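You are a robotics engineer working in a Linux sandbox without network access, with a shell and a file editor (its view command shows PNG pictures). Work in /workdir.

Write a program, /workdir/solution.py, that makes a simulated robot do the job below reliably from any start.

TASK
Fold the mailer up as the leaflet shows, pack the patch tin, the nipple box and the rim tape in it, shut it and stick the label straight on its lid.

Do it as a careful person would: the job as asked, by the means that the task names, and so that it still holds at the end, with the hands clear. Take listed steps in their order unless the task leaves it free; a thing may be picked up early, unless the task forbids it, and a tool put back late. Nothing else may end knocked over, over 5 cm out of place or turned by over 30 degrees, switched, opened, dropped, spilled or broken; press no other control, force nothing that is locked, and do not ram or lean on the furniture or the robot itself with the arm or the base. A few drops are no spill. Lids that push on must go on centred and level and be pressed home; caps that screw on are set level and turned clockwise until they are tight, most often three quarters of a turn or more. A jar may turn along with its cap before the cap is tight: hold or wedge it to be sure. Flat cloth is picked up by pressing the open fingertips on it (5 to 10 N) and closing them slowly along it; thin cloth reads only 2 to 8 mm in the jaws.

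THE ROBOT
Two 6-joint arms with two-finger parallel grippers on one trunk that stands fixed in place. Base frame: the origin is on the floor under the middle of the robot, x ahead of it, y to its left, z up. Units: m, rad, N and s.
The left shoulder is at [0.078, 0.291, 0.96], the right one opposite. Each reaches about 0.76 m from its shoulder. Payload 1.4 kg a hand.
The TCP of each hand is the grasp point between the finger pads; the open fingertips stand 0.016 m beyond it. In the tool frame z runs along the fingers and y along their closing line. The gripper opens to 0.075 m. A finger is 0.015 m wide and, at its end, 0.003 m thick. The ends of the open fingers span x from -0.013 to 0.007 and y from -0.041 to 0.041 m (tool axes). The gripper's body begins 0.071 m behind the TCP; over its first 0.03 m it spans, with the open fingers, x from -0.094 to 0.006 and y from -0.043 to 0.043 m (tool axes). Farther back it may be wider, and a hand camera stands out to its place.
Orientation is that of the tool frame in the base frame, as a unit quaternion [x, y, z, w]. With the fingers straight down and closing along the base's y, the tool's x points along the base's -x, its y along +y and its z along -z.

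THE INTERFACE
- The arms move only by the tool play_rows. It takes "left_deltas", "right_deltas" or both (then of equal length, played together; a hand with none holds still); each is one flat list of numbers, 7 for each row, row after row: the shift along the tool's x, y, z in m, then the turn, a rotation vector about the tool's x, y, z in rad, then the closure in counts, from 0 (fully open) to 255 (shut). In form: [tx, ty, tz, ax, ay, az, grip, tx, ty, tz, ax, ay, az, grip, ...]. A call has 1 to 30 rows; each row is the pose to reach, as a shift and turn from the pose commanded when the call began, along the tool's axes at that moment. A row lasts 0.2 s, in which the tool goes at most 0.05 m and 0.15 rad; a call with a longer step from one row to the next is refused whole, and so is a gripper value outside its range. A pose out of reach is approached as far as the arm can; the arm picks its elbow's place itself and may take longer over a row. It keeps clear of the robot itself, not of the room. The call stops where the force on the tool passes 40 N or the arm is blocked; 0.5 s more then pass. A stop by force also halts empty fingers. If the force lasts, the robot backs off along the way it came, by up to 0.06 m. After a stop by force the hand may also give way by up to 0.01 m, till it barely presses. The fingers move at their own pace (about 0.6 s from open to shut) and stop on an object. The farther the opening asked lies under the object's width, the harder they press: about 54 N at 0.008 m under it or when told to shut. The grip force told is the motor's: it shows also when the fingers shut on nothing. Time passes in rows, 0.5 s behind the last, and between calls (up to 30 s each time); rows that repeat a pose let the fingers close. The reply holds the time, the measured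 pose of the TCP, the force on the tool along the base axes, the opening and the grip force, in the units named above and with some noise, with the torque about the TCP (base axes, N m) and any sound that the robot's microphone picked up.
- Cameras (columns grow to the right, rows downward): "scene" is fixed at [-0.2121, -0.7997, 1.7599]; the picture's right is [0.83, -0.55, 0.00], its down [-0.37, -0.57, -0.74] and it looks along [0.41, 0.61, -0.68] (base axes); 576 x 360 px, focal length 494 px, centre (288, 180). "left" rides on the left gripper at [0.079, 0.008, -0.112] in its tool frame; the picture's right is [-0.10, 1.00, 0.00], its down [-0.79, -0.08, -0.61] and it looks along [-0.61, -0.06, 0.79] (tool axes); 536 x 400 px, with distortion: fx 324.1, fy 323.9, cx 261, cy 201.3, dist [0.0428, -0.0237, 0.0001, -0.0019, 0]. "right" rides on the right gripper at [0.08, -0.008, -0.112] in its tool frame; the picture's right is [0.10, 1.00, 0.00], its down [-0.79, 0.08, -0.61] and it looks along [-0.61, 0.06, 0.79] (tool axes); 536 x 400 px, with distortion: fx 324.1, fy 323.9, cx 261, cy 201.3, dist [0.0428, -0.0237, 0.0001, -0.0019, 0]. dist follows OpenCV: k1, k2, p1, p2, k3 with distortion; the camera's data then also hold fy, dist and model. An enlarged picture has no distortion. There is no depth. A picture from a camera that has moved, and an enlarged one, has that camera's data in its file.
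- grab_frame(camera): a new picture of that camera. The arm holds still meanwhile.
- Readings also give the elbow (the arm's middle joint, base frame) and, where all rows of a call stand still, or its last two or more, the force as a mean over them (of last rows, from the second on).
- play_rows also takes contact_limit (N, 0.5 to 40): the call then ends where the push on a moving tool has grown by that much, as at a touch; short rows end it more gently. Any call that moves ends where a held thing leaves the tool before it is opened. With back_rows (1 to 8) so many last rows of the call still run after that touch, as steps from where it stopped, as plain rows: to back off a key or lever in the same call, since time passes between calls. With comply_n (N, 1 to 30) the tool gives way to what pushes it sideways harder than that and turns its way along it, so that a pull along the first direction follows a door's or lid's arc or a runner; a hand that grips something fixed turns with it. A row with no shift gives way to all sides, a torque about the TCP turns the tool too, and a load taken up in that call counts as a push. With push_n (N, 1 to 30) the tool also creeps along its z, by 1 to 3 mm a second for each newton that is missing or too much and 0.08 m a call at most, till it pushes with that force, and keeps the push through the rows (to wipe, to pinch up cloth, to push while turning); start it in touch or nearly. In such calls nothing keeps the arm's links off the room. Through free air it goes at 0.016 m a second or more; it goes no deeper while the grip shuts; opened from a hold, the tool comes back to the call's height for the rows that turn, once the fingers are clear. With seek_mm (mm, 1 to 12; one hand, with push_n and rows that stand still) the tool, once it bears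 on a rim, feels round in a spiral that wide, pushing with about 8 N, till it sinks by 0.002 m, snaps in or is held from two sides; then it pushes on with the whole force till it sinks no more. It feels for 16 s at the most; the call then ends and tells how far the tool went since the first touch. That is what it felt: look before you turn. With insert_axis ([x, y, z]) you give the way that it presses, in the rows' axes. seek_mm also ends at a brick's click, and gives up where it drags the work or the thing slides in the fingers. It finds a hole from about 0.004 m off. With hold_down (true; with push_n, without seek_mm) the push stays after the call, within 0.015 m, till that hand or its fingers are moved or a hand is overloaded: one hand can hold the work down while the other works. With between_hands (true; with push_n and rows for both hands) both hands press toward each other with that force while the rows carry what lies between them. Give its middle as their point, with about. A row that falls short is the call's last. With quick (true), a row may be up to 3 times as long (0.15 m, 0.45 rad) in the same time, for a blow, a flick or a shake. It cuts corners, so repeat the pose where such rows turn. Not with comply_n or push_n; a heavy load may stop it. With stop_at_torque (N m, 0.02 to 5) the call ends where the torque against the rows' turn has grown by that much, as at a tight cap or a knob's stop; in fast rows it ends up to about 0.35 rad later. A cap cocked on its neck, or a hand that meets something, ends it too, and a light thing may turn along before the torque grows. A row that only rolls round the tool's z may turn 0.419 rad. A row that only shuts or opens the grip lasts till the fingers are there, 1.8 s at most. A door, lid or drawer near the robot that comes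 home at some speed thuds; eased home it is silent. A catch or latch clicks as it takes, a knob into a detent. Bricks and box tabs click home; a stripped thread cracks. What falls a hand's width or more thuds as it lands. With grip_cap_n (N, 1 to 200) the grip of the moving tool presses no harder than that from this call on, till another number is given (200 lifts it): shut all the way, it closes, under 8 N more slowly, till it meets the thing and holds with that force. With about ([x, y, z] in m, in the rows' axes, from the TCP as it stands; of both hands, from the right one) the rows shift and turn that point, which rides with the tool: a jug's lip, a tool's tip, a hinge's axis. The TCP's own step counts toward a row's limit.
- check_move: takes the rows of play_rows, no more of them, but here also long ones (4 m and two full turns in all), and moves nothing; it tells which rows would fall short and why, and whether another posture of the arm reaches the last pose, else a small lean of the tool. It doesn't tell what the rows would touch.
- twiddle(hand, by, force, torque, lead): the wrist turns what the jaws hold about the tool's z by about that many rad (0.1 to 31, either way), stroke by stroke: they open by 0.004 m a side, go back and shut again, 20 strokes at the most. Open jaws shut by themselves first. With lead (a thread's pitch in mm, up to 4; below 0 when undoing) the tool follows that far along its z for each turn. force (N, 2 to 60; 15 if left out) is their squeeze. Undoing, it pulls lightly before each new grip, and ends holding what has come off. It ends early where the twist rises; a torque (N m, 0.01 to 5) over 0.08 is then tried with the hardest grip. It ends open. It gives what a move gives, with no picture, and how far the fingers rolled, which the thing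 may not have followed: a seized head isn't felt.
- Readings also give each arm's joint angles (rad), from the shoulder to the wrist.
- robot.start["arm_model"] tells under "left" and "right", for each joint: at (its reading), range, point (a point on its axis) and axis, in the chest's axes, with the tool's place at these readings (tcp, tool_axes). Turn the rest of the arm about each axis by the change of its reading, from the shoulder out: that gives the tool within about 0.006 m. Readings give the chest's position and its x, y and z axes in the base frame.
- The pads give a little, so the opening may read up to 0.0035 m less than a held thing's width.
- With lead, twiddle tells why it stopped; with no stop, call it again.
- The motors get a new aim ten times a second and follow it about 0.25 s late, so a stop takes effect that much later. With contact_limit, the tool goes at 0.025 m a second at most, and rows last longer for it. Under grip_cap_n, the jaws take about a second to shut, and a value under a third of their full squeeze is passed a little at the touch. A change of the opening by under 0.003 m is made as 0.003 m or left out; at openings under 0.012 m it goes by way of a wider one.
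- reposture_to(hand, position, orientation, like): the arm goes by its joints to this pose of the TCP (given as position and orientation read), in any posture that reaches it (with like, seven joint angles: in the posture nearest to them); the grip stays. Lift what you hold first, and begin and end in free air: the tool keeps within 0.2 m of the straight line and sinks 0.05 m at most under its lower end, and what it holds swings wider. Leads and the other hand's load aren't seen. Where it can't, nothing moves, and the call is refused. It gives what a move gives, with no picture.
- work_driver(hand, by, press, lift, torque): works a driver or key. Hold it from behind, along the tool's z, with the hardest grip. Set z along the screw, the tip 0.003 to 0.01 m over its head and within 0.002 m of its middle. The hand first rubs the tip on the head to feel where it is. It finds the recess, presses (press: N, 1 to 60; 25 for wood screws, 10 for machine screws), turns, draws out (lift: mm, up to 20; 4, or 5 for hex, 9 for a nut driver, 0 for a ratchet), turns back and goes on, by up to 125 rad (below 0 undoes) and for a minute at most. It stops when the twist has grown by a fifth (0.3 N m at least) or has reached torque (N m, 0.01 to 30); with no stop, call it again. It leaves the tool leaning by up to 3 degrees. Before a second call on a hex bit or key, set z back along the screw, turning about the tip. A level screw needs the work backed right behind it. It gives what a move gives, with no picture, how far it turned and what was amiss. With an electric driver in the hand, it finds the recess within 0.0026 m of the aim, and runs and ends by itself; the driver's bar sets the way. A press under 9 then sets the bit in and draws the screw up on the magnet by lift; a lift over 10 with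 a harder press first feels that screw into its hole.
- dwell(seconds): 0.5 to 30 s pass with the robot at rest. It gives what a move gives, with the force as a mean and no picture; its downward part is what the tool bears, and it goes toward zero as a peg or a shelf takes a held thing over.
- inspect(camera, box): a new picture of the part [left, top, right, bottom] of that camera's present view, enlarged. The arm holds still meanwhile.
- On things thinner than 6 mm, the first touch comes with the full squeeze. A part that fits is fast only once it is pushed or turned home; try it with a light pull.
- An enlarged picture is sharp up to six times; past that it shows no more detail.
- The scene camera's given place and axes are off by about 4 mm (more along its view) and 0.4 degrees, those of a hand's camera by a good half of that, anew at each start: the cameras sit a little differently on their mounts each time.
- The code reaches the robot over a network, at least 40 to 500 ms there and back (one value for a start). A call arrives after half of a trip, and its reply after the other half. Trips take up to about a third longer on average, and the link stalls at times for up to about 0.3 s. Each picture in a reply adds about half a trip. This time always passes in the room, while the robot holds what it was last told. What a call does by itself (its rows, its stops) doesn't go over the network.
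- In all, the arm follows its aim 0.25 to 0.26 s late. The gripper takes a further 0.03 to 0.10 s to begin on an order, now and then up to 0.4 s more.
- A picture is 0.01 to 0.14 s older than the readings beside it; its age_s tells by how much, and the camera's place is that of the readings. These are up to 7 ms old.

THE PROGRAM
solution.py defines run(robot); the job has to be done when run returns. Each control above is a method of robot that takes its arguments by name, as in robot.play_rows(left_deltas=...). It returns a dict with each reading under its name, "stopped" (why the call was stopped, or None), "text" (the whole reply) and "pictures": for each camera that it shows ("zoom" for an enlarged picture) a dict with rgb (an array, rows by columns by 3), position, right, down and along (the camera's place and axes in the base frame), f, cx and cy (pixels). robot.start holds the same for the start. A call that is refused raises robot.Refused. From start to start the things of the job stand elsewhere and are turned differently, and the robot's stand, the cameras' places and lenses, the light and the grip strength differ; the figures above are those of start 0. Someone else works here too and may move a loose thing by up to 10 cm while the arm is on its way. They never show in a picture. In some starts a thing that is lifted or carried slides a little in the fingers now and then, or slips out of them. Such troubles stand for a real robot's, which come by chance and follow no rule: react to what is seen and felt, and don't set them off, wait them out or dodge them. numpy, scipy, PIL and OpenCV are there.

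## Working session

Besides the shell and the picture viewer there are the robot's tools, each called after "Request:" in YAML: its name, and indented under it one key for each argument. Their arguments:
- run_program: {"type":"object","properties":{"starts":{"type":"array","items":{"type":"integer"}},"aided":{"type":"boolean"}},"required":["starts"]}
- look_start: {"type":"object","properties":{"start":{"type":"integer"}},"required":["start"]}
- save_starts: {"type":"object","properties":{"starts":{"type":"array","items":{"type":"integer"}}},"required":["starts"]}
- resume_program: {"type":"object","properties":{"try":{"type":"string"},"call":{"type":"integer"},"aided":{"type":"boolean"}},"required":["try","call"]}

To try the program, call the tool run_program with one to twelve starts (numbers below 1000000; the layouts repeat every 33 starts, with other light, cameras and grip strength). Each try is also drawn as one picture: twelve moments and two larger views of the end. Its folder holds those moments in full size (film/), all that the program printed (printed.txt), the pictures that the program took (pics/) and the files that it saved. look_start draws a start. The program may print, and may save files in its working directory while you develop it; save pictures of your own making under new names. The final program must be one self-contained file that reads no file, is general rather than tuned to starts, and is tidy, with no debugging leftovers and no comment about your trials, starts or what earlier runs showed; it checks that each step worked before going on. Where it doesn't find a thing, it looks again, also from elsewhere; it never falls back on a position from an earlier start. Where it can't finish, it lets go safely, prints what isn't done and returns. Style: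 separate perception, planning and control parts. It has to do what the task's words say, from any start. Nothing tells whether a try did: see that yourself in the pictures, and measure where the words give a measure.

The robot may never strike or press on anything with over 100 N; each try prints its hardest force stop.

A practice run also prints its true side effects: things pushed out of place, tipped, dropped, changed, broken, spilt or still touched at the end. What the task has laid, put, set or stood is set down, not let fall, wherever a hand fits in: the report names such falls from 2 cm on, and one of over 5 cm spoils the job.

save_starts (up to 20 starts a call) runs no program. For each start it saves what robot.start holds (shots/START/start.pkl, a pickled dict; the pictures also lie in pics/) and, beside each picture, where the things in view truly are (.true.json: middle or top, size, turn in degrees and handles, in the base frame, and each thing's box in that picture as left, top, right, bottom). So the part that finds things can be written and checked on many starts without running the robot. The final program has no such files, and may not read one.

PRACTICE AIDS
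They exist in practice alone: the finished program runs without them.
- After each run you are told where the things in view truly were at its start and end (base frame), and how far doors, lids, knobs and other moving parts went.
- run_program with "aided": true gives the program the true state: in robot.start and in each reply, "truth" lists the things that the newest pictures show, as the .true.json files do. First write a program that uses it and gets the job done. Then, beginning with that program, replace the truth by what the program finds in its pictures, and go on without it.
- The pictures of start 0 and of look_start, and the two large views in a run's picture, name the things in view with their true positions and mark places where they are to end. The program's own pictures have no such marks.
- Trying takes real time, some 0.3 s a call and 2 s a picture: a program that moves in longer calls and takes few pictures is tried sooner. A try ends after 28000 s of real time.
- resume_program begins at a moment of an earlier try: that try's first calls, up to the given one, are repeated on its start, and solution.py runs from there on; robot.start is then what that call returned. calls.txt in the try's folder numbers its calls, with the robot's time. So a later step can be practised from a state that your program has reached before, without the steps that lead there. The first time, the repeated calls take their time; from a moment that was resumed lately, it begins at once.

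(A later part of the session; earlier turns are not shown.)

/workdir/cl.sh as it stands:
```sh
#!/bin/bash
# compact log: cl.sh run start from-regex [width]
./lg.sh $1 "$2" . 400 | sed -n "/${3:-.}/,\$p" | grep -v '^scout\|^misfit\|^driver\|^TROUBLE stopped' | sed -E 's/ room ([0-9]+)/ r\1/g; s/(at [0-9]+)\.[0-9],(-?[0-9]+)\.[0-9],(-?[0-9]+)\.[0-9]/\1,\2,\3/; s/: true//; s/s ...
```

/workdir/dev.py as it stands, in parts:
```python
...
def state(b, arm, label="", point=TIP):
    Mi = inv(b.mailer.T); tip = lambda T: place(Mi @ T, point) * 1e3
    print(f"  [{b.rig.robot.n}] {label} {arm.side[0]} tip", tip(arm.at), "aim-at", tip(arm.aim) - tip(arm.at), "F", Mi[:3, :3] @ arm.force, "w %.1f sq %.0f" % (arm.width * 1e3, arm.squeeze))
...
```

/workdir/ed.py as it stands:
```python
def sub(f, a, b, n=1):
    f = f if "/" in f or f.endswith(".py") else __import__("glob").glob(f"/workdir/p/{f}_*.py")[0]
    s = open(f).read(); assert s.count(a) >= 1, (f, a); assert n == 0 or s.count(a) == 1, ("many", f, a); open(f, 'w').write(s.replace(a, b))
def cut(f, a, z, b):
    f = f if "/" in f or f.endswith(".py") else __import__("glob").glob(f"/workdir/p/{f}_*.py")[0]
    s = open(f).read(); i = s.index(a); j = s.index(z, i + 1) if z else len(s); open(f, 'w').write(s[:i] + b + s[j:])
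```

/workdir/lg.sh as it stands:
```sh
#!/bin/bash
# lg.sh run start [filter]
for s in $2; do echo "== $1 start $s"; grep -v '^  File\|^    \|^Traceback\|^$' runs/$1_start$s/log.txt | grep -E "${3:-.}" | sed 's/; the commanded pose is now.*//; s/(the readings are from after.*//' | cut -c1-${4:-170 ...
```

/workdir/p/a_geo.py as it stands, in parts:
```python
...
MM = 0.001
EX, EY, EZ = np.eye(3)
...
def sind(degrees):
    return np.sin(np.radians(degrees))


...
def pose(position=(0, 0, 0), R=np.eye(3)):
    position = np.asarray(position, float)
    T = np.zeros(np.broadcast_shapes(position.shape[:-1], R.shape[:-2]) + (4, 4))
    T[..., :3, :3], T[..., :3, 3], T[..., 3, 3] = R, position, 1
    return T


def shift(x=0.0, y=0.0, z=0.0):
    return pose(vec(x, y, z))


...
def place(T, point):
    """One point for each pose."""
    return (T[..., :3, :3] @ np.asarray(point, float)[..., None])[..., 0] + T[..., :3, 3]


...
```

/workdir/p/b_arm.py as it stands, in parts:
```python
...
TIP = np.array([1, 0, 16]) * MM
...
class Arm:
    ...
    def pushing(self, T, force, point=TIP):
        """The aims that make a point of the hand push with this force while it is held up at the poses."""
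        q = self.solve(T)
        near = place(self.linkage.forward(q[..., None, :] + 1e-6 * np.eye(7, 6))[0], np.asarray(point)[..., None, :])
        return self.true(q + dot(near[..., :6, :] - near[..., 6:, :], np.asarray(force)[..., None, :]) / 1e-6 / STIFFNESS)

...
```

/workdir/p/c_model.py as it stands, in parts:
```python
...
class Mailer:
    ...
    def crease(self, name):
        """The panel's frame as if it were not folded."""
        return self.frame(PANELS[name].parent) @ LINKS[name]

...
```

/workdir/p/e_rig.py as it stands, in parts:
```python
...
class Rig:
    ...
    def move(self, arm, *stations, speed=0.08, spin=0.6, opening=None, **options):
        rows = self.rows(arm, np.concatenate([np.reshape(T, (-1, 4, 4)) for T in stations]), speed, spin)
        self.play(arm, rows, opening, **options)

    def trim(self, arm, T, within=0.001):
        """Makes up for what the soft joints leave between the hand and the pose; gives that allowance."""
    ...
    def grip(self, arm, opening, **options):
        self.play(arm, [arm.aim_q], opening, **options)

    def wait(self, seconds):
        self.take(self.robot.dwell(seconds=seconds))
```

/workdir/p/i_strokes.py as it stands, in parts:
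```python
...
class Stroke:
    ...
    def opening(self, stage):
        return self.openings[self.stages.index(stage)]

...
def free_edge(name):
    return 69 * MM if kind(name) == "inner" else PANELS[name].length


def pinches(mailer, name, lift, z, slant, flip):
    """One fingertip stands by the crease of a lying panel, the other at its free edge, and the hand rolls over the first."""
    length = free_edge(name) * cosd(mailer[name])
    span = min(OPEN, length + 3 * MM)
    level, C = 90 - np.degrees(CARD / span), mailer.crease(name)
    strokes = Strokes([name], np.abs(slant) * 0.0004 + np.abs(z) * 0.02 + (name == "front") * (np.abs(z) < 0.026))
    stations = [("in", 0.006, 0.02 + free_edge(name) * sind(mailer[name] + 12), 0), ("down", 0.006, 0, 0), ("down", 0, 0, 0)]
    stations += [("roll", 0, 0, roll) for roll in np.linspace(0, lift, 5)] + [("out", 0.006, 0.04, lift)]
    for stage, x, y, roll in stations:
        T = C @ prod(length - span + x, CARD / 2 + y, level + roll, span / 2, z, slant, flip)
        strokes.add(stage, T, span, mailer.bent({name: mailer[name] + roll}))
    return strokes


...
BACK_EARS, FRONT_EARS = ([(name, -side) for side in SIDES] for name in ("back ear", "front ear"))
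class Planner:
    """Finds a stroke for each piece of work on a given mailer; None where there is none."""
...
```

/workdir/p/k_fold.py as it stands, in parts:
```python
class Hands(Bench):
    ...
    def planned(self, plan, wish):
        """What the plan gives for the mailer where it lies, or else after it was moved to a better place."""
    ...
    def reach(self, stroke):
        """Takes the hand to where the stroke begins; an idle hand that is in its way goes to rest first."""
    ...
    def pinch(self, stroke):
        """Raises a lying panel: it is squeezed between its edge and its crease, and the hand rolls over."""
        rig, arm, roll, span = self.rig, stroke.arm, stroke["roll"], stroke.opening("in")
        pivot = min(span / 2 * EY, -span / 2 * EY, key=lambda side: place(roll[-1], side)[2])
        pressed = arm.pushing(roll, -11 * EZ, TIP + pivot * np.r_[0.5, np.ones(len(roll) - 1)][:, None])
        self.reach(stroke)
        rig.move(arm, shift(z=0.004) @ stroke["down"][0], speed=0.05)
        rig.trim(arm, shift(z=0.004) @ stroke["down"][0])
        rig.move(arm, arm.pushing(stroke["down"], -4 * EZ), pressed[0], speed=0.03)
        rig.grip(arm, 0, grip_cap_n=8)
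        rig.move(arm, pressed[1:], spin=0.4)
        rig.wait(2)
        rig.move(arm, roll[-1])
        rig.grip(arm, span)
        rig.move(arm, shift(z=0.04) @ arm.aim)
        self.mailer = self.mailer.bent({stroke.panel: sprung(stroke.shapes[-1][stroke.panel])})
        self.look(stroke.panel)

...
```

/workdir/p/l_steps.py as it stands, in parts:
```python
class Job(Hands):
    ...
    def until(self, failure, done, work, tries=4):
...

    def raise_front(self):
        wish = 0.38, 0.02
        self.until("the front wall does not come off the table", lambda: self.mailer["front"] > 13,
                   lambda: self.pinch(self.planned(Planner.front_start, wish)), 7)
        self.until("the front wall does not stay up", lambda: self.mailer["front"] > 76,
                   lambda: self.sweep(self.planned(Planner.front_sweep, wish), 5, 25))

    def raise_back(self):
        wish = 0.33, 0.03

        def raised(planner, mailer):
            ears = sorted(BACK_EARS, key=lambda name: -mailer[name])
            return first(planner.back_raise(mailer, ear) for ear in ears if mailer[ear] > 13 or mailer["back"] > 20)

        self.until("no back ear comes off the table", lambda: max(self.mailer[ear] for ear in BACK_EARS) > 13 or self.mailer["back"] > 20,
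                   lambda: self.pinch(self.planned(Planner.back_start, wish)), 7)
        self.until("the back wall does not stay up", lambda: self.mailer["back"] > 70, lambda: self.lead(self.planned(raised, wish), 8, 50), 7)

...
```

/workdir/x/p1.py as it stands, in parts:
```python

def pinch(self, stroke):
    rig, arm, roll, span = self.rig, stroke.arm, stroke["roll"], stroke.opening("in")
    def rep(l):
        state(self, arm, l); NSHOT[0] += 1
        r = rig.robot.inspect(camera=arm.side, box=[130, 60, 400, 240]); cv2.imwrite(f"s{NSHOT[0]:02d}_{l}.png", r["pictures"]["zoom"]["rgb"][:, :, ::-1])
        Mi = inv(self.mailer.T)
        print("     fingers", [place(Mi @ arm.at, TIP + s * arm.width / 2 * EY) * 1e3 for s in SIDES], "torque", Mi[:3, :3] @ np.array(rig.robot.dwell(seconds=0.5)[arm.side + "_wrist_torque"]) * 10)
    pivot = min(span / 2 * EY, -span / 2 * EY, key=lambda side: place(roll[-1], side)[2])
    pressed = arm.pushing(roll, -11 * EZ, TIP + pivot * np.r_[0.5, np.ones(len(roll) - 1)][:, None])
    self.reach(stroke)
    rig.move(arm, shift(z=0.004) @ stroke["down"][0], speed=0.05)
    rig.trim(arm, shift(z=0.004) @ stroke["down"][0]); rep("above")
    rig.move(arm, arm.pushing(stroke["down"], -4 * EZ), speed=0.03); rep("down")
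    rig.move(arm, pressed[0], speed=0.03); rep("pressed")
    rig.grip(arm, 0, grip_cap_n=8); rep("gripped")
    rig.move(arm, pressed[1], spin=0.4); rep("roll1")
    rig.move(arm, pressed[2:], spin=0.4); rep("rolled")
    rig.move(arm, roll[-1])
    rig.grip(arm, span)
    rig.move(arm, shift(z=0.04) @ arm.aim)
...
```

View /workdir/v/a.png

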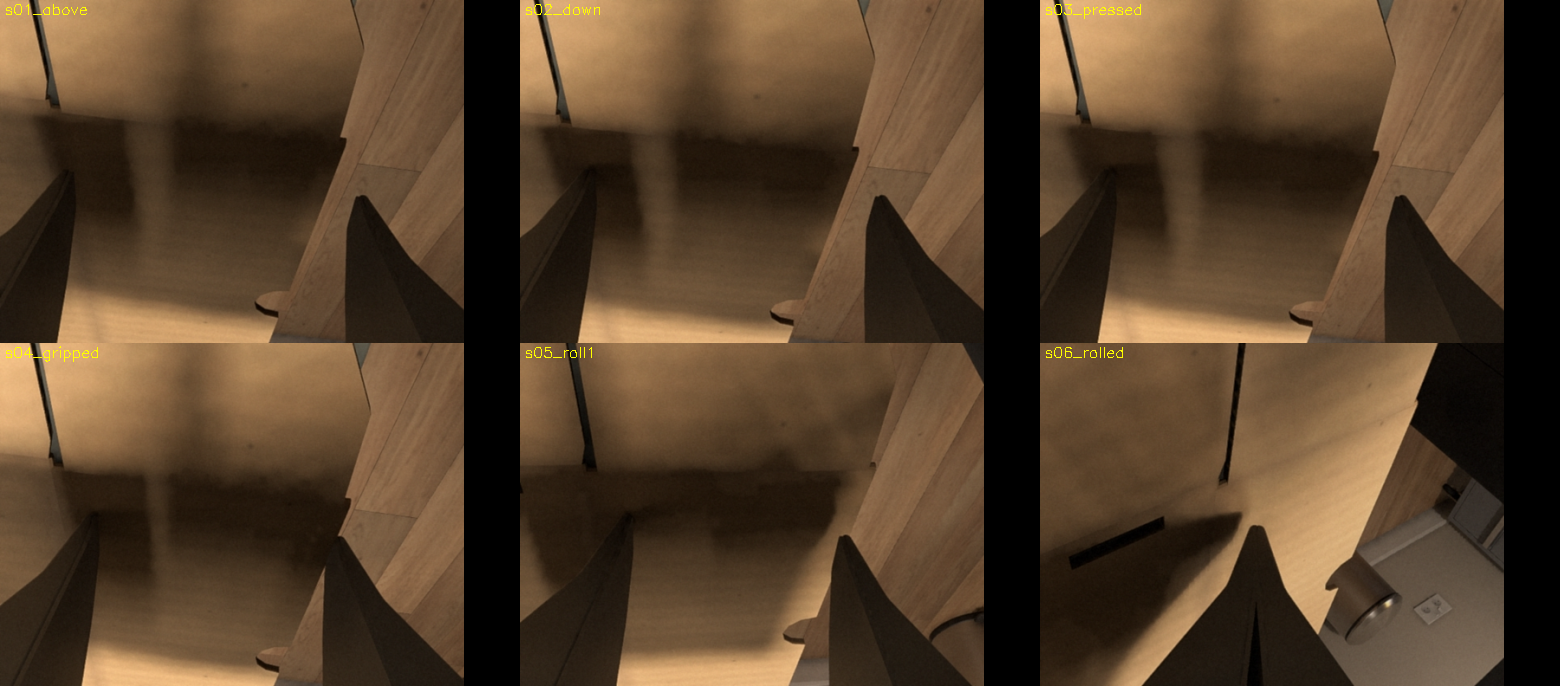

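```bash
cd /workdir && PYTHONPATH=/workdir python3 - <<'E'
from ed import *
cut('k', "    def pinch(self, stroke):", "        rig.wait(2)\n", '''    def pinch(self, stroke, margin):
        """Raises a lying panel: the jaws come down with this margin to its edge, squeeze it, and the hand rolls over."""
        rig, arm, span = self.rig, stroke.arm, stroke.opening("in")
        roll = pose(margin * self.mailer.crease(stroke.panel)[:3, 0]) @ stroke["roll"]
        above, pivot = shift(z=0.004) @ roll[0], min(EY / 2, -EY / 2, key=lambda side: place(roll[-1], side)[2])
        self.reach(stroke)
        rig.move(arm, above, speed=0.05)
        rig.move(arm, rig.trim(arm, above) @ shift(z=-0.001) @ roll[0], speed=0.02)
        rig.move(arm, arm.pushing(roll[0], -11 * EZ, TIP + span * pivot / 2), speed=0.03)
        rig.grip(arm, 0, grip_cap_n=8)
        state(self, arm, "pinched %.0f" % (margin * 1e3))  # dev
        width = max(arm.width, span - 0.012)
        roll = roll @ pose((span - width) * pivot)
        rig.move(arm, arm.pushing(roll[1:], -10 * EZ, TIP + width * pivot), spin=0.4)
''')
sub('i', '''    stations = [("in", 0.006, 0.02 + free_edge(name) * sind(mailer[name] + 12), 0), ("down", 0.006, 0, 0), ("down", 0, 0, 0)]
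''', '''    stations = [("in", 0.006, 0.02 + free_edge(name) * sind(mailer[name] + 12), 0)]
''')
sub('l', '''    def raise_front(self):
        wish = 0.38, 0.02
        self.until("the front wall does not come off the table", lambda: self.mailer["front"] > 13,
                   lambda: self.pinch(self.planned(Planner.front_start, wish)), 7)
''', '''    def pinch_up(self, failure, done, plan, wish):
        margins = [3 * MM, 1.5 * MM, 4.5 * MM, 0, 6 * MM, 2 * MM, 4 * MM, -MM]
        self.until(failure, done, lambda: self.pinch(self.planned(plan, wish), margins.pop(0)), len(margins))

    def raise_front(self):
        wish = 0.38, 0.02
        self.pinch_up("the front wall does not come off the table", lambda: self.mailer["front"] > 13, Planner.front_start, wish)
''')
sub('l', '''        self.until("no back ear comes off the table", lambda: max(self.mailer[ear] for ear in BACK_EARS) > 13 or self.mailer["back"] > 20,
                   lambda: self.pinch(self.planned(Planner.back_start, wish)), 7)
''', '''        self.pinch_up("no back ear comes off the table",
                      lambda: max(self.mailer[ear] for ear in BACK_EARS) > 13 or self.mailer["back"] > 20, Planner.back_start, wish)
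''')
E
for s in 8 12; do ./cl.sh 089 $s roll_sides 150; done
```

```text
== roll_sides
roll right iR [0.02,8,0.947] r16 | left front [0.063,-0.135,0.281] r16 at 369,40,-0 
 [371] before front=81 feR=89 beR=89 oR=87 tR=47 feL=82 beL=80 at 376,55,0 
 [380] let go front=91 back=76 feR=87 oR=44 feL=81 beL=80 at 372,46,0 
[387] t=749 s35: at 369,45,-0 front=92 back=78 feR=92 beR=82 oR=45 tR=14 iR=13 feL=86 beL=85 0.68 WRONG tR=22
roll right iR [0.01,26,0.518] r10 | left beL [0.766,39,-0.642] r16 
 [408] before front=90 back=90 feR=90 beR=90 oR=90 tR=99 iR=52 feL=81 beL=85 at 374,48,0 
 [413] r tip [ 79.9 -13.3 22.6] aim-at [ 4.1 -4.6 -10.3] F [ 3.4 -3.5 25.1] w 22.9 sq 17
 [414] slid front=90 back=90 feR=90 beR=90 oR=90 tR=90 iR=74 feL=81 beL=84 at 374,46,1 
 [418] r tip [ 79.8 -13.7 73.6] aim-at [ 11.8 -14.5 -11.2] F [ 1.4 -2.7 18.7] w 0.0 sq 12
 [419] pressed back=90 feR=87 beR=87 oR=58 tR=63 iR=52 feL=81 beL=84 at 373,45,0 
 [422] row 2 (right hand): the force on the tool changed by as much as was asked; the commanded pose now lies on the row's line,as far along as the to
 [428] let go feR=86 beR=82 oR=49 tR=57 iR=38 feL=81 beL=81 at 373,45,0 
[435] t=814 s40: at 371,44,0 front=91 back=86 flap=-4 feR=90 beR=79 oR=50 tR=50 iR=49 feL=87 beL=86 0.68 WRONG iR=38 tR=57
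roll right iR [0.013,25,0.009] r10 | left beL [0.781,38,-0.624] r16 
 [456] before front=89 back=90 feR=89 beR=90 oR=89 tR=93 iR=60 feL=81 beL=86 at 372,46,0 
 [458] r tip [ 79.7 -13.7 21.6] aim-at [ 3.2 -5.2 -9.3] F [ 4.5 -4.5 22.8] w 19.8 sq 17
 [459] slid front=89 back=90 feR=90 beR=90 oR=90 tR=80 iR=88 feL=81 beL=86 at 372,46,0 
 [464] r tip [ 78.1 -14.6 74.5] aim-at [ 11.7 -13.9 -11.9] F [ 0.7 -0.1 20.5] w 0.0 sq 13
 [465] pressed back=90 feR=86 beR=87 oR=50 tR=58 iR=60 feL=81 beL=86 at 372,45,0 
 [468] row 2 (right hand): the force on the tool changed by as much as was asked; the commanded pose now lies on the row's line,as far along as the to
 [474] let go front=89 feR=85 beR=82 tR=58 iR=47 feL=81 beL=81 at 373,45,1 
[481] t=877 s45: at 370,44,0 front=90 back=87 flap=-4 feR=90 beR=80 oR=49 tR=55 iR=54 feL=87 beL=86 0.72 WRONG iR=47
roll right iR [0.015,24,0.257] r10 | left beL [0.779,38,-0.174] r16 
 [505] before front=88 back=90 feR=89 beR=89 oR=88 tR=83 iR=69 feL=81 beL=85 at 372,47,1 
 [508] r tip [ 80.7 -17.8 22.4] aim-at [ 4.1 -2.9 -10. ] F [ 2.3 -2.8 24.7] w 17.8 sq 16
 [509] slid front=88 back=90 feR=90 beR=90 oR=90 tR=77 iR=93 feL=81 beL=85 at 373,46,2 
 [515] r tip [ 79.3 -16.3 74.5] aim-at [ 11.2 -12.8 -13.1] F [-1. -2. 20.3] w 0.0 sq 12
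 [516] pressed back=90 feR=87 beR=87 oR=49 tR=55 iR=64 feL=81 beL=84 at 374,45,2 
 [519] row 2 (right hand): the force on the tool changed by as much as was asked; the commanded pose now lies on the row's line,as far along as the to
 [525] let go front=88 feR=84 beR=82 tR=57 iR=51 feL=81 beL=81 at 376,44,2 
[532] t=942 s50: at 373,43,2 front=89 back=87 flap=-3 feR=89 beR=78 oR=50 tR=56 iR=54 feL=87 beL=86 0.70 
roll right iR [0.016,24,0.706] r11 | left beL [0.776,39,-0.49] r16 
 [556] before front=87 back=90 feR=89 beR=89 oR=88 tR=80 iR=73 feL=81 beL=86 at 374,47,2 
 [559] r tip [ 81.5 -16.9 20.6] aim-at [ 3.9 -4.6 -8.3] F [ 2.5 -4. 23.9] w 16.9 sq 16
 [560] slid front=87 back=90 feR=90 beR=90 oR=90 tR=74 iR=97 feL=81 beL=85 at 377,45,4 
 [565] r tip [ 80.5 -17. 74.1] aim-at [ 11.2 -13.8 -10.4] F [ 0.5 -2.4 20.1] w 0.0 sq 12
 [566] pressed back=90 feR=87 beR=87 oR=50 tR=54 iR=65 feL=81 beL=84 at 378,44,4 
 [569] row 2 (right hand): the force on the tool changed by as much as was asked; the commanded pose now lies on the row's line,as far along as the to
 [575] let go front=87 feR=84 oR=49 tR=54 iR=55 feL=81 beL=81 at 378,43,5 
[583] t=1009 s55: at 376,42,4 front=88 back=87 lid=-3 feR=89 beR=79 oR=50 tR=56 iR=55 feL=87 beL=86 0.72 
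roll right iR [0.018,22,0.422] r12 | left beL [0.762,40,-0.085] r16 
 [604] before front=86 back=90 feR=89 beR=89 oR=88 tR=77 iR=76 feL=81 beL=87 at 376,46,4 
 [607] r tip [ 81.4 -18.2 22.3] aim-at [ 3.7 -4.4 -10.1] F [ 2.3 -4.3 23.9] w 16.5 sq 17
 [608] slid front=86 back=90 feR=90 beR=90 oR=90 tR=74 iR=97 feL=81 beL=85 at 379,44,6 
 [613] r tip [ 77.1 -18.5 74.4] aim-at [ 13.5 -15.4 -11.7] F [-0.3 -1.3 19.3] w 0.0 sq 0
 [614] pressed back=90 feR=92 beR=87 oR=53 tR=52 iR=66 feL=81 beL=84 at 380,43,7 
 [617] row 2 (right hand): the force on the tool changed by as much as was asked; the commanded pose now lies on the row's line,as far along as the to
 [623] let go front=86 feR=82 oR=48 tR=58 iR=56 feL=81 beL=81 at 381,42,7 
[630] t=1074 s60: at 378,41,6 front=87 back=86 feR=88 beR=79 oR=48 tR=59 iR=56 feL=87 beL=86 0.68 
e 2749,in run
<run_path>.Trouble: a side wall does not click home
== roll_sides
roll right iR [0.025,1,0.262] r17 | left front [0.062,0.011,0.653] r16 at 374,51,-4 
 [360] before front=82 feR=88 beR=88 oR=84 tR=49 feL=86 beL=80 at 376,64,-4 
 [369] let go front=91 back=74 feR=87 oR=42 tR=22 feL=86 beL=80 at 375,54,-4 
[377] t=743 s29: at 374,54,-3 front=95 back=75 lid=-4 flap=6 feR=91 beR=82 oR=42 tR=16 iR=15 feL=92 beL=84 0.72 WRONG tR=22 feL=86
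roll right iR [0.008,26,0.697] r9 | left beL [0.778,37,-0.084] r15 
 [399] before front=91 back=91 feR=90 beR=90 oR=90 tR=99 iR=54 feL=86 beL=84 at 376,56,-3 
 [404] r tip [ 79.1 -10. 23.7] aim-at [ 3.3 -4. -11.2] F [ 5.4 -6.6 27.5] w 22.9 sq 18
 [405] slid front=91 back=91 feR=90 beR=90 oR=90 tR=92 iR=71 feL=86 beL=83 at 376,54,-2 
 [410] r tip [ 77.1 -10.7 74.5] aim-at [ 11.1 -12.9 -10.8] F [-0.8 -0.5 16.9] w 0.0 sq 28
 [411] pressed front=91 back=91 feR=88 beR=88 oR=56 tR=65 iR=51 feL=86 beL=83 at 376,52,-3 
 [414] row 2 (right hand): the force on the tool changed by as much as was asked; the commanded pose now lies on the row's line,as far along as the to
 [420] let go front=91 feR=87 beR=83 oR=50 tR=58 iR=37 feL=86 beL=80 at 375,52,-2 
[427] t=812 s34: at 374,53,-2 front=94 back=87 feR=87 beR=82 oR=50 tR=47 iR=46 feL=90 beL=85 0.67 WRONG iR=37 tR=58
roll right iR [0.007,27,0.118] r8 | left beL [0.783,36,-0.097] r15 
 [452] before front=90 back=90 feR=90 beR=90 oR=89 tR=95 iR=57 feL=86 beL=85 at 376,53,-2 
 [454] r tip [78.9 -7.4 21.5] aim-at [ 2.9 -4.8 -9.1] F [ 4.7 -5.9 24.2] w 21.1 sq 16
 [455] slid front=90 back=90 feR=90 beR=90 oR=90 tR=83 iR=83 feL=86 beL=85 at 375,53,-2 
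 [461] r tip [76.8 -8.5 74.5] aim-at [ 11.7 -13.7 -10.7] F [-1.2 -0.9 18.1] w 0.0 sq 35
 [462] pressed front=90 back=90 feR=87 beR=87 oR=51 tR=60 iR=57 feL=86 beL=85 at 375,52,-3 
 [465] row 2 (right hand): the force on the tool changed by as much as was asked; the commanded pose now lies on the row's line,as far along as the to
 [471] let go front=90 feR=87 beR=83 oR=50 tR=58 iR=44 feL=86 beL=80 at 376,52,-2 
[478] t=881 s39: at 374,53,-2 front=94 back=87 feR=87 beR=81 oR=50 tR=54 iR=52 feL=89 beL=85 0.70 WRONG iR=44
roll right iR [0.007,27,0.965] r8 | left beL [0.76,37,-0.666] r15 
 [500] before front=90 back=91 feR=89 beR=89 oR=89 tR=87 iR=66 feL=86 beL=85 at 375,53,-2 
 [503] r tip [81.1 -7.1 22.5] aim-at [ 2.8 -4.3 -10.1] F [ 2.2 -4.2 26. ] w 18.9 sq 15
 [504] slid front=90 back=91 feR=90 beR=90 oR=90 tR=79 iR=90 feL=86 beL=84 at 376,52,-1 
 [509] r tip [80.4 -7.9 74.5] aim-at [ 11.1 -12.8 -12.5] F [-0.2 -1.5 19.8] w 0.0 sq 37
 [510] pressed front=90 back=91 feR=86 beR=87 oR=49 tR=59 iR=59 feL=86 beL=84 at 377,51,-0 
 [513] row 3 (right hand): the force on the tool changed by as much as was asked; the commanded pose now lies on the row's line,as far along as the to
 [519] let go front=90 feR=86 beR=82 tR=58 iR=49 feL=86 beL=80 at 379,49,-1 
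[527] t=947 s44: at 377,51,-1 front=92 back=87 feR=88 beR=79 oR=45 tR=56 iR=55 feL=88 beL=85 0.67 
roll right iR [0.009,26,0.59] r10 | left beL [0.768,37,-0.09] r15 
 [551] before front=90 back=90 feR=89 beR=89 oR=88 tR=83 iR=70 feL=86 beL=85 at 378,50,-1 
 [553] r tip [ 82.6 -10.2 24. ] aim-at [ 2.3 -3.8 -11.7] F [ 4.4 -5.8 28.4] w 19.1 sq 18
 [554] slid front=90 back=90 feR=90 beR=90 oR=90 tR=81 iR=86 feL=86 beL=84 at 380,50,-0 
 [558] r tip [79.8 -9.9 74.4] aim-at [ 11.8 -14.2 -12.1] F [ 0. -0.6 19.9] w 0.0 sq 34
 [559] pressed front=90 back=90 feR=86 beR=86 oR=49 tR=58 iR=60 feL=86 beL=84 at 380,49,-0 
 [562] row 2 (right hand): the force on the tool changed by as much as was asked; the commanded pose now lies on the row's line,as far along as the to
 [568] let go front=89 feR=86 beR=83 oR=50 tR=57 iR=49 feL=86 beL=80 at 381,48,0 
[576] t=1014 s49: at 379,49,0 front=93 back=87 feR=86 beR=80 oR=50 tR=56 iR=54 feL=89 beL=85 0.68 
roll right iR [0.009,26,0.07] r9 | left beL [0.767,39,-0.376] r16 
 [597] before front=89 back=90 feR=89 beR=89 oR=88 tR=82 iR=71 feL=86 beL=86 at 380,50,0 
 [599] r tip [81.8 -7.2 22.8] aim-at [ 2.8 -4.9 -10.6] F [ 2.2 -5.5 26.7] w 17.5 sq 16
 [600] slid front=89 back=90 feR=90 beR=90 oR=90 tR=76 iR=94 feL=86 beL=85 at 382,49,1 
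 [605] r tip [80.6 -7.2 74.5] aim-at [ 9.4 -15.7 -12.2] F [ 0.3 -1.1 19.8] w 0.0 sq 21
 [606] pressed back=90 feR=86 beR=87 oR=49 tR=56 iR=62 feL=86 beL=83 at 384,47,2 
 [609] row 2 (right hand): the force on the tool changed by as much as was asked; the commanded pose now lies on the row's line,as far along as the to
 [615] let go front=89 feR=86 beR=83 oR=50 tR=56 iR=53 feL=86 beL=80 at 385,46,2 
[622] t=1080 s54: at 383,47,2 front=92 back=87 feR=86 beR=81 oR=50 tR=57 iR=54 feL=90 beL=85 0.68 
e 2749,in run
<run_path>.Trouble: a side wall does not click home
```

```bash
cd /workdir && for s in 1 3 6 7 11; do echo "-- $s"; ./cl.sh 089 $s roll_sides 190 | sed -n '1,/== pack/p' | grep -a 'slid\|click\|pressed\|tip.* w [1-9]' | sed -E 's/ (fe|be)[LR]=[0-9-]+//g; s/ at [0-9].*//; s/tip.*F/F/; s/ *\[[0-9]+\] //; s/ (front|back)=[0-9]+//g; s/TEXT heard: //' | tr '\n' ';' | sed 's/pressed\([^;]*\);/pressed\1\n/g'; done; for s in 5; do ./cl.sh 089 $s roll_sides 150; done
```

```text
-- 1
r F [ 4.6 -4.5 16.4] w 21.5 sq 16;slid oR=90 tR=82 iR=84;pressed wR=12 oR=57 tR=59 iR=57
r F [ 5.4 -7.6 22.9] w 18.1 sq 17;slid oR=90 tR=76 iR=93;pressed wR=10 oR=50 tR=57 iR=62
click,click;r F [-1.9 1.4 9.9] w 8.9 sq 32;slid oR=90 tR=81 iR=99;pressed wR=10 oR=90 tR=94 iR=86
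l F [ -4. -10. 26.6] w 23.3 sq 20;slid oR=90 tR=93 iR=87 oL=90 tL=86 iL=79;pressed oR=90 tR=93 iR=87 oL=53 tL=60 iL=58
l F [-3.8 -6.3 28.1] w 21.5 sq 20;slid oR=90 tR=93 iR=88 oL=90 tL=83 iL=83;pressed oR=90 tR=93 iR=87 oL=51 tL=57 iL=61
l F [-3.9 -2.1 16.1] w 15.2 sq 13;slid oR=90 tR=92 iR=88 oL=90 tL=71 iL=103;pressed oR=90 tR=92 iR=88 oL=51 tL=53 iL=65
l F [-1.6 -2.9 8.9] w 9.2 sq 12;slid oR=90 tR=92 iR=89 oL=90 tL=77 iL=103;click,click;pressed oR=90 tR=92 iR=89 oL=90 tL=93 iL=87
-- 3
r F [ 2.9 -4.7 26.4] w 23.0 sq 18;slid oR=90 tR=88 iR=76;pressed oR=54 tR=62 iR=54
r F [ 3.7 -5.1 25.9] w 20.6 sq 18;slid oR=90 tR=82 iR=85;pressed oR=49 tR=59 iR=59
r F [ 2. -1.5 14.6] w 16.5 sq 12;slid oR=90 tR=73 iR=99;pressed oR=50 tR=54 iR=64
r F [ 1.9 -1.5 9.3] w 8.6 sq 35;slid oR=90 tR=76 iR=104;click,click;pressed oR=90 tR=94 iR=86
l F [-1.3 -3.4 23.7] w 21.9 sq 16;slid oR=90 tR=94 iR=86 oL=90 tL=86 iL=79;pressed oR=90 tR=94 iR=86 oL=52 tL=63 iL=54
l F [-4.5 -5.7 25.2] w 20.8 sq 17;slid oR=90 tR=93 iR=87 oL=90 tL=83 iL=83;pressed oR=90 tR=93 iR=87 oL=50 tL=61 iL=57
l F [-3.2 -4.3 23.4] w 17.9 sq 18;slid oR=90 tR=93 iR=87 oL=90 tL=77 iL=92;pressed oR=90 tR=93 iR=87 oL=50 tL=58 iL=61
l F [-2.7 -2.8 18.7] w 16.2 sq 14;slid oR=90 tR=92 iR=88 oL=90 tL=72 iL=101;pressed oR=90 tR=92 iR=88 oL=50 tL=58 iL=60
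l F [-1.5 -1.7 13.3] w 9.1 sq 15;slid oR=90 tR=92 iR=89 oL=90 tL=73 iL=108;click,click;pressed oR=90 tR=92 iR=89 oL=90 tL=94 iL=87
-- 6
r F [ 0.1 -0.2 6.6] w 9.1 sq 29;slid oR=90 tR=77 iR=103;click,click;pressed oR=90 tR=88 iR=92
l F [-4.4 -8.4 24.5] w 23.8 sq 19;slid oR=90 tR=89 iR=92 oL=90 tL=91 iL=72;pressed oR=90 tR=89 iR=92 oL=54 tL=64 iL=53
l F [-2.2 -2.7 26.1] w 21.1 sq 18;slid oR=90 tR=88 iR=93 oL=90 tL=85 iL=81;pressed oR=90 tR=88 iR=93 oL=51 tL=61 iL=57
l F [-2.2 -3. 22.3] w 19.0 sq 17;slid oR=90 tR=87 iR=93 oL=90 tL=78 iL=90;pressed oR=90 tR=87 iR=93 oL=50 tL=60 iL=58
click,click;l F [-2.1 -2.2 12.2] w 8.9 sq 32;slid oR=90 tR=87 iR=94 oL=90 tL=80 iL=100;pressed oR=90 tR=87 iR=94 oL=90 tL=92 iL=89
-- 7
r F [ 4.9 -5.8 26.4] w 22.6 sq 19;slid oR=90 tR=88 iR=76;pressed oR=60 tR=62 iR=53
r F [ 3.6 -4.7 24.2] w 19.8 sq 18;slid oR=90 tR=80 iR=88;pressed oR=52 tR=57 iR=60
click,click;r F [ 3. -3.5 6.5] w 8.9 sq 35;slid oR=90 tR=80 iR=100;pressed oR=90 tR=94 iR=86
l F [-2.9 -5.1 28.3] w 22.4 sq 19;slid oR=90 tR=94 iR=86 oL=90 tL=88 iL=77;pressed oR=90 tR=94 iR=86 oL=51 tL=64 iL=53
l F [-3.9 -4.4 27.5] w 19.4 sq 20;slid oR=90 tR=94 iR=87 oL=90 tL=79 iL=89;pressed oR=90 tR=94 iR=87 oL=50 tL=58 iL=60
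l F [-0.5 -1.3 10.1] w 10.9 sq 8;slid oR=90 tR=93 iR=87 oL=90 tL=69 iL=110;click,click;pressed oR=90 tR=93 iR=87 oL=90 tL=88 iL=92
-- 11
r F [ 4.3 -6.1 28.4] w 22.1 sq 17;slid oR=90 tR=85 iR=80;pressed oR=51 tR=60 iR=58
r F [ 3.3 -6.4 28.6] w 19.6 sq 17;slid oR=90 tR=80 iR=88;pressed oR=49 tR=56 iR=62
r F [ 2.6 -3.7 28. ] w 17.2 sq 16;slid oR=90 tR=75 iR=96;pressed oR=53 tR=53 iR=65
r F [ 2.3 -5. 28.8] w 8.9 sq 23;slid oR=90 tR=72 iR=108;click,click;pressed oR=90 tR=90 iR=90
l F [-2.9 -5.1 20. ] w 21.0 sq 14;slid oR=90 tR=88 iR=92 oL=90 tL=85 iL=82;pressed oR=90 tR=88 iR=92 oL=49 tL=60 iL=58
l F [-5.3 -4.6 21.6] w 16.9 sq 15;slid oR=90 tR=88 iR=93 oL=90 tL=75 iL=96;pressed oR=90 tR=88 iR=93 oL=50 tL=56 iL=62
l F [-3.6 -6.2 24.5] w 14.5 sq 15;slid oR=90 tR=87 iR=93 oL=90 tL=71 iL=102;pressed oR=90 tR=87 iR=93 oL=51 tL=54 iL=64
click,click;l F [-1.6 -3.4 22. ] w 9.2 sq 16;slid oR=90 tR=87 iR=94 oL=90 tL=80 iL=100;pressed oR=90 tR=87 iR=94 oL=90 tL=94 iL=86
== roll_sides
roll right iR [0.03,23,0.773] r16 | left front [0.063,1,0.618] r16 at 369,-0,0 
 [340] before front=82 feR=89 beR=88 oR=86 tR=50 feL=82 beL=80 at 377,10,-0 
 [349] let go front=90 back=78 feR=86 oR=42 tR=23 feL=82 beL=80 at 371,-2,-0 
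[357] t=730 s29: at 372,3,0 front=91 back=80 feR=86 beR=84 oR=41 tR=19 iR=16 feL=86 beL=83 0.72 WRONG 
roll right iR [0.014,24,0.68] r10 | left beL [0.768,38,-0.788] r16 
 [379] before front=89 feR=90 beR=90 oR=90 tR=99 iR=52 feL=82 beL=84 at 371,-0,-0 
 [383] r tip [ 78.8 -14.8 21.2] aim-at [ 2.5 -3.4 -8.2] F [ 4.1 -4.9 25.5] w 23.1 sq 18
 [384] slid front=89 feR=90 beR=90 oR=90 tR=89 iR=76 feL=82 beL=83 at 373,-3,0 
 [388] r tip [ 77.8 -14.6 74.6] aim-at [ 7.6 -13.3 -10.4] F [-0.5 -0.2 17.6] w 0.0 sq 8
 [389] pressed feR=87 beR=88 oR=62 tR=62 iR=52 feL=82 beL=83 at 371,-3,0 
 [392] row 2 (right hand): the force on the tool changed by as much as was asked; the commanded pose now lies on the row's line,as far along as the to
 [398] let go feR=86 beR=83 tR=58 iR=39 feL=82 beL=80 at 373,-2,1 
[406] t=801 s34: at 373,1,1 front=92 back=87 feR=84 beR=82 oR=50 tR=47 iR=48 feL=86 beL=84 0.70 WRONG iR=39 tR=58
roll right iR [0.009,26,0.292] r9 | left beL [0.769,37,-0.821] r15 
 [426] before front=89 feR=89 beR=90 oR=89 tR=92 iR=61 feL=82 beL=85 at 371,-2,0 
 [429] r tip [78.9 -8.9 20.6] aim-at [ 2.7 -4.3 -7.7] F [ 3.4 -4.1 22.6] w 20.7 sq 18
 [430] slid front=89 feR=90 beR=90 oR=90 tR=82 iR=85 feL=82 beL=84 at 371,-3,1 
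 [434] r tip [77.6 -8.4 75.7] aim-at [ 8.2 -15.6 -12.2] F [ 0. -2.5 21.8] w 0.0 sq 40
 [435] pressed feR=87 beR=87 oR=53 tR=57 iR=61 feL=82 beL=83 at 372,-5,2 
 [438] row 2 (right hand): the force on the tool changed by as much as was asked; the commanded pose now lies on the row's line,as far along as the to
 [444] let go feR=85 beR=83 tR=58 iR=46 feL=82 beL=80 at 374,-5,1 
[452] t=868 s39: at 374,1,2 front=90 back=87 feR=81 beR=80 oR=51 tR=54 iR=52 feL=86 beL=85 0.72 
roll right iR [0.014,24,0.753] r10 | left beL [0.785,38,-1] r16 
 [476] before front=88 feR=89 beR=89 oR=89 tR=86 iR=68 feL=82 beL=86 at 372,-3,-0 
 [478] r tip [ 79.6 -12.6 20.9] aim-at [ 2.2 -4.7 -7.9] F [ 1.8 -3.3 19.9] w 19.2 sq 16
 [479] slid front=88 feR=90 beR=90 oR=90 tR=77 iR=92 feL=82 beL=85 at 374,-5,0 
 [483] r tip [ 79.1 -13.1 75.5] aim-at [ 6.6 -14.3 -11.5] F [ 1.1 -2.3 21.4] w 0.0 sq 0
 [484] pressed feR=88 beR=87 oR=50 tR=57 iR=61 feL=82 beL=85 at 374,-5,0 
 [487] row 2 (right hand): the force on the tool changed by as much as was asked; the commanded pose now lies on the row's line,as far along as the to
 [493] let go feR=84 beR=83 tR=57 iR=50 feL=82 beL=80 at 376,-6,1 
[501] t=938 s44: at 375,0,2 front=89 back=87 feR=80 beR=79 oR=51 tR=55 iR=53 feL=87 beL=85 0.71 
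roll right iR [0.014,24,0.326] r10 | left beL [0.782,38,-0.685] r16 
 [522] before front=86 feR=89 beR=89 oR=88 tR=81 iR=73 feL=82 beL=85 at 374,-4,0 
 [524] r tip [ 80.8 -14.3 18.3] aim-at [ 1.4 -4.9 -5.3] F [ 1.3 -2.7 11.3] w 14.1 sq 12
 [525] slid front=86 feR=90 beR=90 oR=90 tR=69 iR=107 feL=82 beL=84 at 376,-4,1 
 [530] r tip [ 79.6 -15.4 74.6] aim-at [ 6.2 -12.5 -10.7] F [ 0. -2.4 22.9] w 0.0 sq 2
 [531] pressed feR=90 beR=90 oR=90 tR=70 iR=107 feL=82 beL=84 at 375,-4,1 
 [535] TEXT heard: click,click
 [536] row 2 (right hand): F 43 N 
 [536] STOP l tip [-89.9 35.2 48.3] aim-at [ -6. -12.3 -13.6] F [-0.1 0.2 -0.1] w 2.4 sq 31
 [536] STOP r tip [ 83.6 -14.1 44.7] aim-at [ -3.1 0.1 -15.1] F [ 2.7 -6.2 12.8] w 9.0 sq 37
 [537] STOP front=87 feR=90 beR=90 oR=90 tR=81 iR=99 feL=82 beL=85 at 376,-3,1 
 [543] TEXT the left forearm leant on something,up to 4 N
 [545] TEXT heard: thud
s.print(name,end=" ")
<run_path>.Trouble: the mailer is lost from sight
```

```bash
cd /workdir && for s in 9 14; do ./cl.sh 089 $s roll_sides 150; done
```

```text
== roll_sides
roll right iR [-0.03,27,0.726] r11 | left front [0.062,-0.814,0.853] r16 at 392,21,-16 
 [449] before front=85 feR=89 beR=89 oR=87 tR=32 iR=14 feL=84 beL=82 at 402,30,-11 
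 [458] let go front=90 back=77 oR=45 tR=13 feL=84 beL=82 at 397,28,-15 
[465] t=1040 s38: at 396,29,-15 front=92 back=79 feR=86 beR=80 oR=45 tR=10 feL=84 beL=83 0.65 WRONG 
roll right iR [0.024,16,0.501] r8 | left beL [0.791,33,-0.829] r14 
 [488] row 2 (right hand): the held thing left the tool
 [490] before front=90 feR=90 beR=89 oR=89 tR=97 iR=55 feL=84 beL=80 at 405,31,-9 
 [494] r tip [ 80.4 -27.8 21.1] aim-at [ 2.8 -0.1 -8.5] F [ 4.3 -1.5 22.3] w 22.7 sq 14
 [495] slid front=89 feR=90 beR=89 oR=89 tR=92 iR=73 feL=84 beL=80 at 400,27,-11 
 [501] r tip [ 79. -27.2 74. ] aim-at [ 9.1 -5.4 -8. ] F [-1.8 0.9 16.7] w 0.0 sq 15
 [502] pressed back=88 feR=86 beR=85 oR=51 tR=65 iR=52 feL=84 beL=81 at 398,28,-13 
 [505] row 2 (right hand): the force on the tool changed by as much as was asked; the commanded pose now lies on the row's line,as far along as the to
 [511] let go front=88 feR=85 wR=12 tR=57 iR=41 feL=84 beL=81 at 398,26,-13 
[519] t=1126 s43: at 397,27,-13 front=87 back=87 feR=87 beR=81 wR=13 oR=51 tR=50 iR=48 feL=85 beL=82 0.62 WRONG tR=57 iR=41
roll right iR [0.011,31,0.325] r8 | left beL [0.792,38,-0.904] r15 
 [541] before front=88 feR=89 beR=89 oR=89 tR=90 iR=62 feL=84 beL=82 at 397,27,-12 
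 [544] r tip [ 79.2 -11.9 22.1] aim-at [ 2.9 -4.6 -9.3] F [ 5.1 -6.2 21.9] w 21.1 sq 14
 [545] slid front=88 feR=90 beR=90 oR=90 tR=82 iR=84 feL=84 beL=82 at 396,26,-13 
 [551] r tip [ 75.2 -12.1 74.7] aim-at [ 12.6 -12.3 -12.2] F [ 0.8 -1.8 18.7] w 0.0 sq 11
 [552] pressed feR=87 beR=87 wR=10 oR=52 tR=57 iR=61 feL=84 beL=82 at 394,26,-13 
 [555] row 2 (right hand): the force on the tool changed by as much as was asked; the commanded pose now lies on the row's line,as far along as the to
 [561] let go feR=84 beR=83 wR=10 tR=57 iR=47 feL=84 beL=82 at 397,25,-13 
[569] t=1206 s48: at 396,27,-13 front=88 back=87 feR=87 beR=80 wR=11 oR=51 tR=53 iR=53 feL=84 beL=83 iL=-10 0.64 
roll right iR [0.015,27,0.958] r8 | left beL [0.769,38,-0.714] r16 
 [592] before front=86 feR=89 beR=89 oR=88 tR=84 iR=69 feL=84 beL=84 at 394,29,-14 
 [595] r tip [ 81.3 -13.5 21.9] aim-at [ 3.1 -4.1 -9.1] F [ 3.4 -4.4 21. ] w 19.5 sq 15
 [596] slid front=86 feR=90 beR=90 oR=90 tR=80 iR=89 feL=84 beL=82 at 396,26,-12 
 [602] r tip [ 75.8 -14.3 74.7] aim-at [ 12.1 -12.2 -11.4] F [-0.2 -1.3 19.5] w 0.0 sq 29
 [603] pressed feR=90 beR=87 wR=10 oR=53 tR=53 iR=65 feL=84 beL=82 at 396,24,-12 
 [606] row 2 (right hand): the force on the tool changed by as much as was asked; the commanded pose now lies on the row's line,as far along as the to
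 [612] let go feR=83 wR=10 oR=49 tR=56 iR=51 feL=84 beL=82 at 398,23,-12 
[621] t=1288 s53: at 397,25,-12 front=86 back=87 feR=88 beR=80 wR=10 oR=51 tR=54 iR=54 feL=85 beL=82 0.66 
roll right iR [0.01,26,0.191] r9 | left front [0.048,45,0.904] r5 
 [643] before front=91 back=82 feR=90 beR=89 oR=89 tR=76 iR=77 feL=84 beL=82 at 398,23,-12 
 [645] r tip [82.8 -8.5 21.6] aim-at [ 2.7 -4.7 -9. ] F [ 3.5 -4.8 20.9] w 15.4 sq 14
 [646] slid front=91 back=82 feR=90 beR=92 oR=90 tR=72 iR=101 feL=84 beL=82 at 398,23,-12 
 [650] r tip [71.1 -9.7 74.5] aim-at [ 21.1 -12.3 -11.4] F [-1.1 -2.8 16.3] w 0.0 sq 31
 [651] pressed front=91 feR=88 beR=105 wR=10 oR=59 tR=51 iR=64 feL=84 beL=82 at 398,23,-12 
 [654] row 2 (right hand): the force on the tool changed by as much as was asked; the commanded pose now lies on the row's line,as far along as the to
 [660] let go front=91 feR=87 beR=79 wR=10 oR=47 tR=57 iR=59 feL=84 beL=82 at 399,23,-12 
[668] t=1361 s58: at 396,25,-12 front=90 back=83 feR=88 beR=79 wR=10 oR=48 tR=59 iR=58 feL=85 beL=83 0.63 
roll right iR [0.009,30,0.657] r7 | left beL [0.775,38,-0.116] r16 
 [691] before front=91 feR=89 beR=89 oR=88 tR=74 iR=78 feL=84 beL=83 at 396,26,-12 
 [694] r tip [82.5 -9.2 22.2] aim-at [ 2.2 -5.5 -9.5] F [ 3.6 -3.5 15.9] w 13.4 sq 11
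 [695] slid front=91 feR=90 beR=90 oR=90 tR=70 iR=106 feL=84 beL=82 at 398,24,-11 
 [701] r tip [ 79.9 -11.4 73.9] aim-at [ 13.6 -13.5 -11.9] F [-0. -0.7 19. ] w 0.0 sq 34
 [702] pressed feR=90 beR=90 wR=12 oR=90 tR=69 iR=109 feL=84 beL=82 at 398,25,-11 
 [707] row 3 (right hand): F 44 N 
 [707] STOP l tip [-90.7 36.6 49.4] aim-at [ -1.7 -17.9 -17.6] F [-0.1 -0.4 -0.1] w 2.2 sq 32
 [707] STOP r tip [83.1 -7.6 46.7] aim-at [ -1.9 -2.1 -16.7] F [ 3.2 -4.7 13.9] w 8.6 sq 37
 [708] STOP front=91 feR=90 beR=90 oR=90 tR=73 iR=107 feL=84 beL=82 at 399,26,-11 
 [714] row 12 (right hand): the held thing left the tool
s.print(name,end=" ")
<run_path>.Trouble: the mailer is lost from sight
== roll_sides
roll right iR [0.03,27,0.192] r8 | left front [0.061,1,0.391] r16 at 365,-15,0 
 [347] before front=82 feR=89 beR=89 oR=87 tR=40 feL=84 beL=83 at 378,-0,1 
 [356] let go front=86 back=75 feR=83 oR=44 tR=18 feL=84 beL=83 at 370,-10,0 
[363] t=815 s28: at 366,-10,-0 front=87 back=77 lid=-3 feR=87 beR=83 oR=44 tR=13 iR=13 feL=87 beL=87 0.74 WRONG 
roll right iR [0.022,20,0.758] r12 | left beL [0.745,27,-0.138] r6 
 [384] before front=85 feR=90 beR=90 oR=90 tR=96 iR=55 feL=84 beL=90 at 363,-3,-2 
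 [388] r tip [ 80.3 -21.2 22. ] aim-at [ 3.3 -4.3 -9.1] F [ 3.1 -3.8 26.8] w 23.0 sq 17
 [389] slid front=86 feR=89 beR=90 oR=89 tR=92 iR=72 feL=84 beL=86 at 366,-12,0 
 [394] r tip [ 76.4 -20.9 74.4] aim-at [ 11. -13.7 -9.6] F [ 0.4 -1.9 17.2] w 0.0 sq 42
 [395] pressed feR=92 beR=87 oR=58 tR=61 iR=54 feL=84 beL=86 at 366,-12,0 
 [398] row 2 (right hand): the force on the tool changed by as much as was asked; the commanded pose now lies on the row's line,as far along as the to
 [404] let go front=85 feR=82 tR=56 iR=39 feL=84 beL=83 at 371,-12,2 
[412] t=896 s33: at 367,-13,1 front=86 back=87 feR=86 beR=80 oR=47 tR=50 iR=52 feL=87 beL=88 0.70 WRONG iR=39 tR=56
roll right iR [0.017,19,0.796] r12 | left front [0.043,45,0.598] r9 
 [433] before front=91 back=82 feR=90 beR=89 oR=89 tR=80 iR=73 feL=84 beL=83 at 370,-13,1 
 [436] r tip [ 80.2 -18.5 20.2] aim-at [ 3.1 -3.9 -7.3] F [ 2.3 -3.6 21.9] w 17.5 sq 14
 [437] slid front=91 back=82 feR=90 beR=91 oR=90 tR=76 iR=95 feL=84 beL=83 at 370,-13,1 
 [441] r tip [ 69.9 -18.5 75.1] aim-at [ 17.7 -13.6 -10.2] F [-1.4 -1.4 18.4] w 0.0 sq 24
 [442] pressed front=91 feR=88 beR=106 oR=58 tR=54 iR=62 feL=84 beL=83 at 370,-13,1 
 [445] row 2 (right hand): the force on the tool changed by as much as was asked; the commanded pose now lies on the row's line,as far along as the to
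 [451] let go front=86 feR=83 beR=81 oR=49 tR=54 iR=52 feL=84 beL=83 at 371,-13,1 
[459] t=972 s38: at 366,-13,1 front=87 back=84 lid=-3 feR=87 beR=78 oR=50 tR=56 iR=55 feL=87 beL=88 0.74 
roll right iR [0.019,22,0.887] r12 | left beL [0.726,32,-0.375] r9 
 [481] before front=84 feR=89 beR=89 oR=88 tR=78 iR=75 feL=84 beL=88 at 369,-10,1 
 [485] r tip [ 82.1 -19.3 18.4] aim-at [ 2.9 -5.4 -5.5] F [ 0.2 -0.4 13.9] w 14.4 sq 12
 [486] slid front=84 feR=90 beR=90 oR=90 tR=70 iR=104 feL=84 beL=86 at 372,-12,3 
 [490] r tip [ 81.1 -21. 75.1] aim-at [ 8.6 -14.4 -10.6] F [ 1.1 -1.1 23.8] w 0.0 sq 21
 [491] pressed feR=90 beR=90 oR=90 tR=70 iR=109 feL=84 beL=86 at 371,-12,3 
 [496] row 4 (right hand): F 45 N 
 [496] TEXT heard: click,click
 [496] STOP l tip [-89.3 32.8 46.6] aim-at [ -4.4 -10.5 -11.9] F [-1.3 0. 1. ] w 2.3 sq 30
 [496] STOP r tip [ 84.3 -19.4 39.8] aim-at [ -1.5 0.2 -10.5] F [ 2.2 -4.9 15.6] w 9.0 sq 38
 [497] STOP front=87 feR=90 beR=90 oR=90 tR=81 iR=99 feL=84 beL=87 at 372,-11,3 
 [503] row 5 (right hand): the held thing left the tool
[517] t=1077 s43: at 393,-141,20 front=91 back=90 flap=4 feR=27 beR=47 oR=61 tR=94 iR=94 feL=87 beL=77 0.61 WRONG tR=81 feR=90 oR=90 beR=90
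roll right iR [0.009,28,0.298] r8 | left beL [0.776,35,-0.212] r14 
 [536] before front=88 feR=90 beR=90 oR=90 tR=81 iR=98 feL=83 beL=77 at 400,-139,21 
 [538] r tip [82.3 -8.2 20.5] aim-at [-1.3 -9. -8.1] F [-0.4 -6.4 22.8] w 9.4 sq 20
 [539] slid front=88 feR=90 beR=90 oR=90 tR=82 iR=99 feL=83 beL=78 at 399,-138,20 
 [543] r tip [ 78.6 -11.4 74.8] aim-at [ -1.5 -21.9 -12.9] F [ 0.9 -3.4 22.2] w 0.0 sq 33
 [544] pressed feR=90 beR=90 oR=90 tR=94 iR=86 feL=83 beL=78 at 399,-138,21 
 [549] row 2 (right hand): F 47 N 
 [549] STOP l tip [-91.7 39.6 50.5] aim-at [ -6.7 -8.8 -14.5] F [0.8 0.7 0.7] w 2.3 sq 31
 [549] STOP r tip [82.9 -8.9 41. ] aim-at [ 0.4 -0.4 -11.3] F [-0.5 -7.9 15.4] w 9.0 sq 38
 [550] STOP front=88 feR=90 beR=90 oR=90 tR=95 iR=86 feL=83 beL=78 at 401,-138,21 
 [556] row 6 (right hand): the held thing left the tool
 [562] TEXT heard: thud
s.print(name,end=" ")
<run_path>.Trouble: the mailer is lost from sight
```

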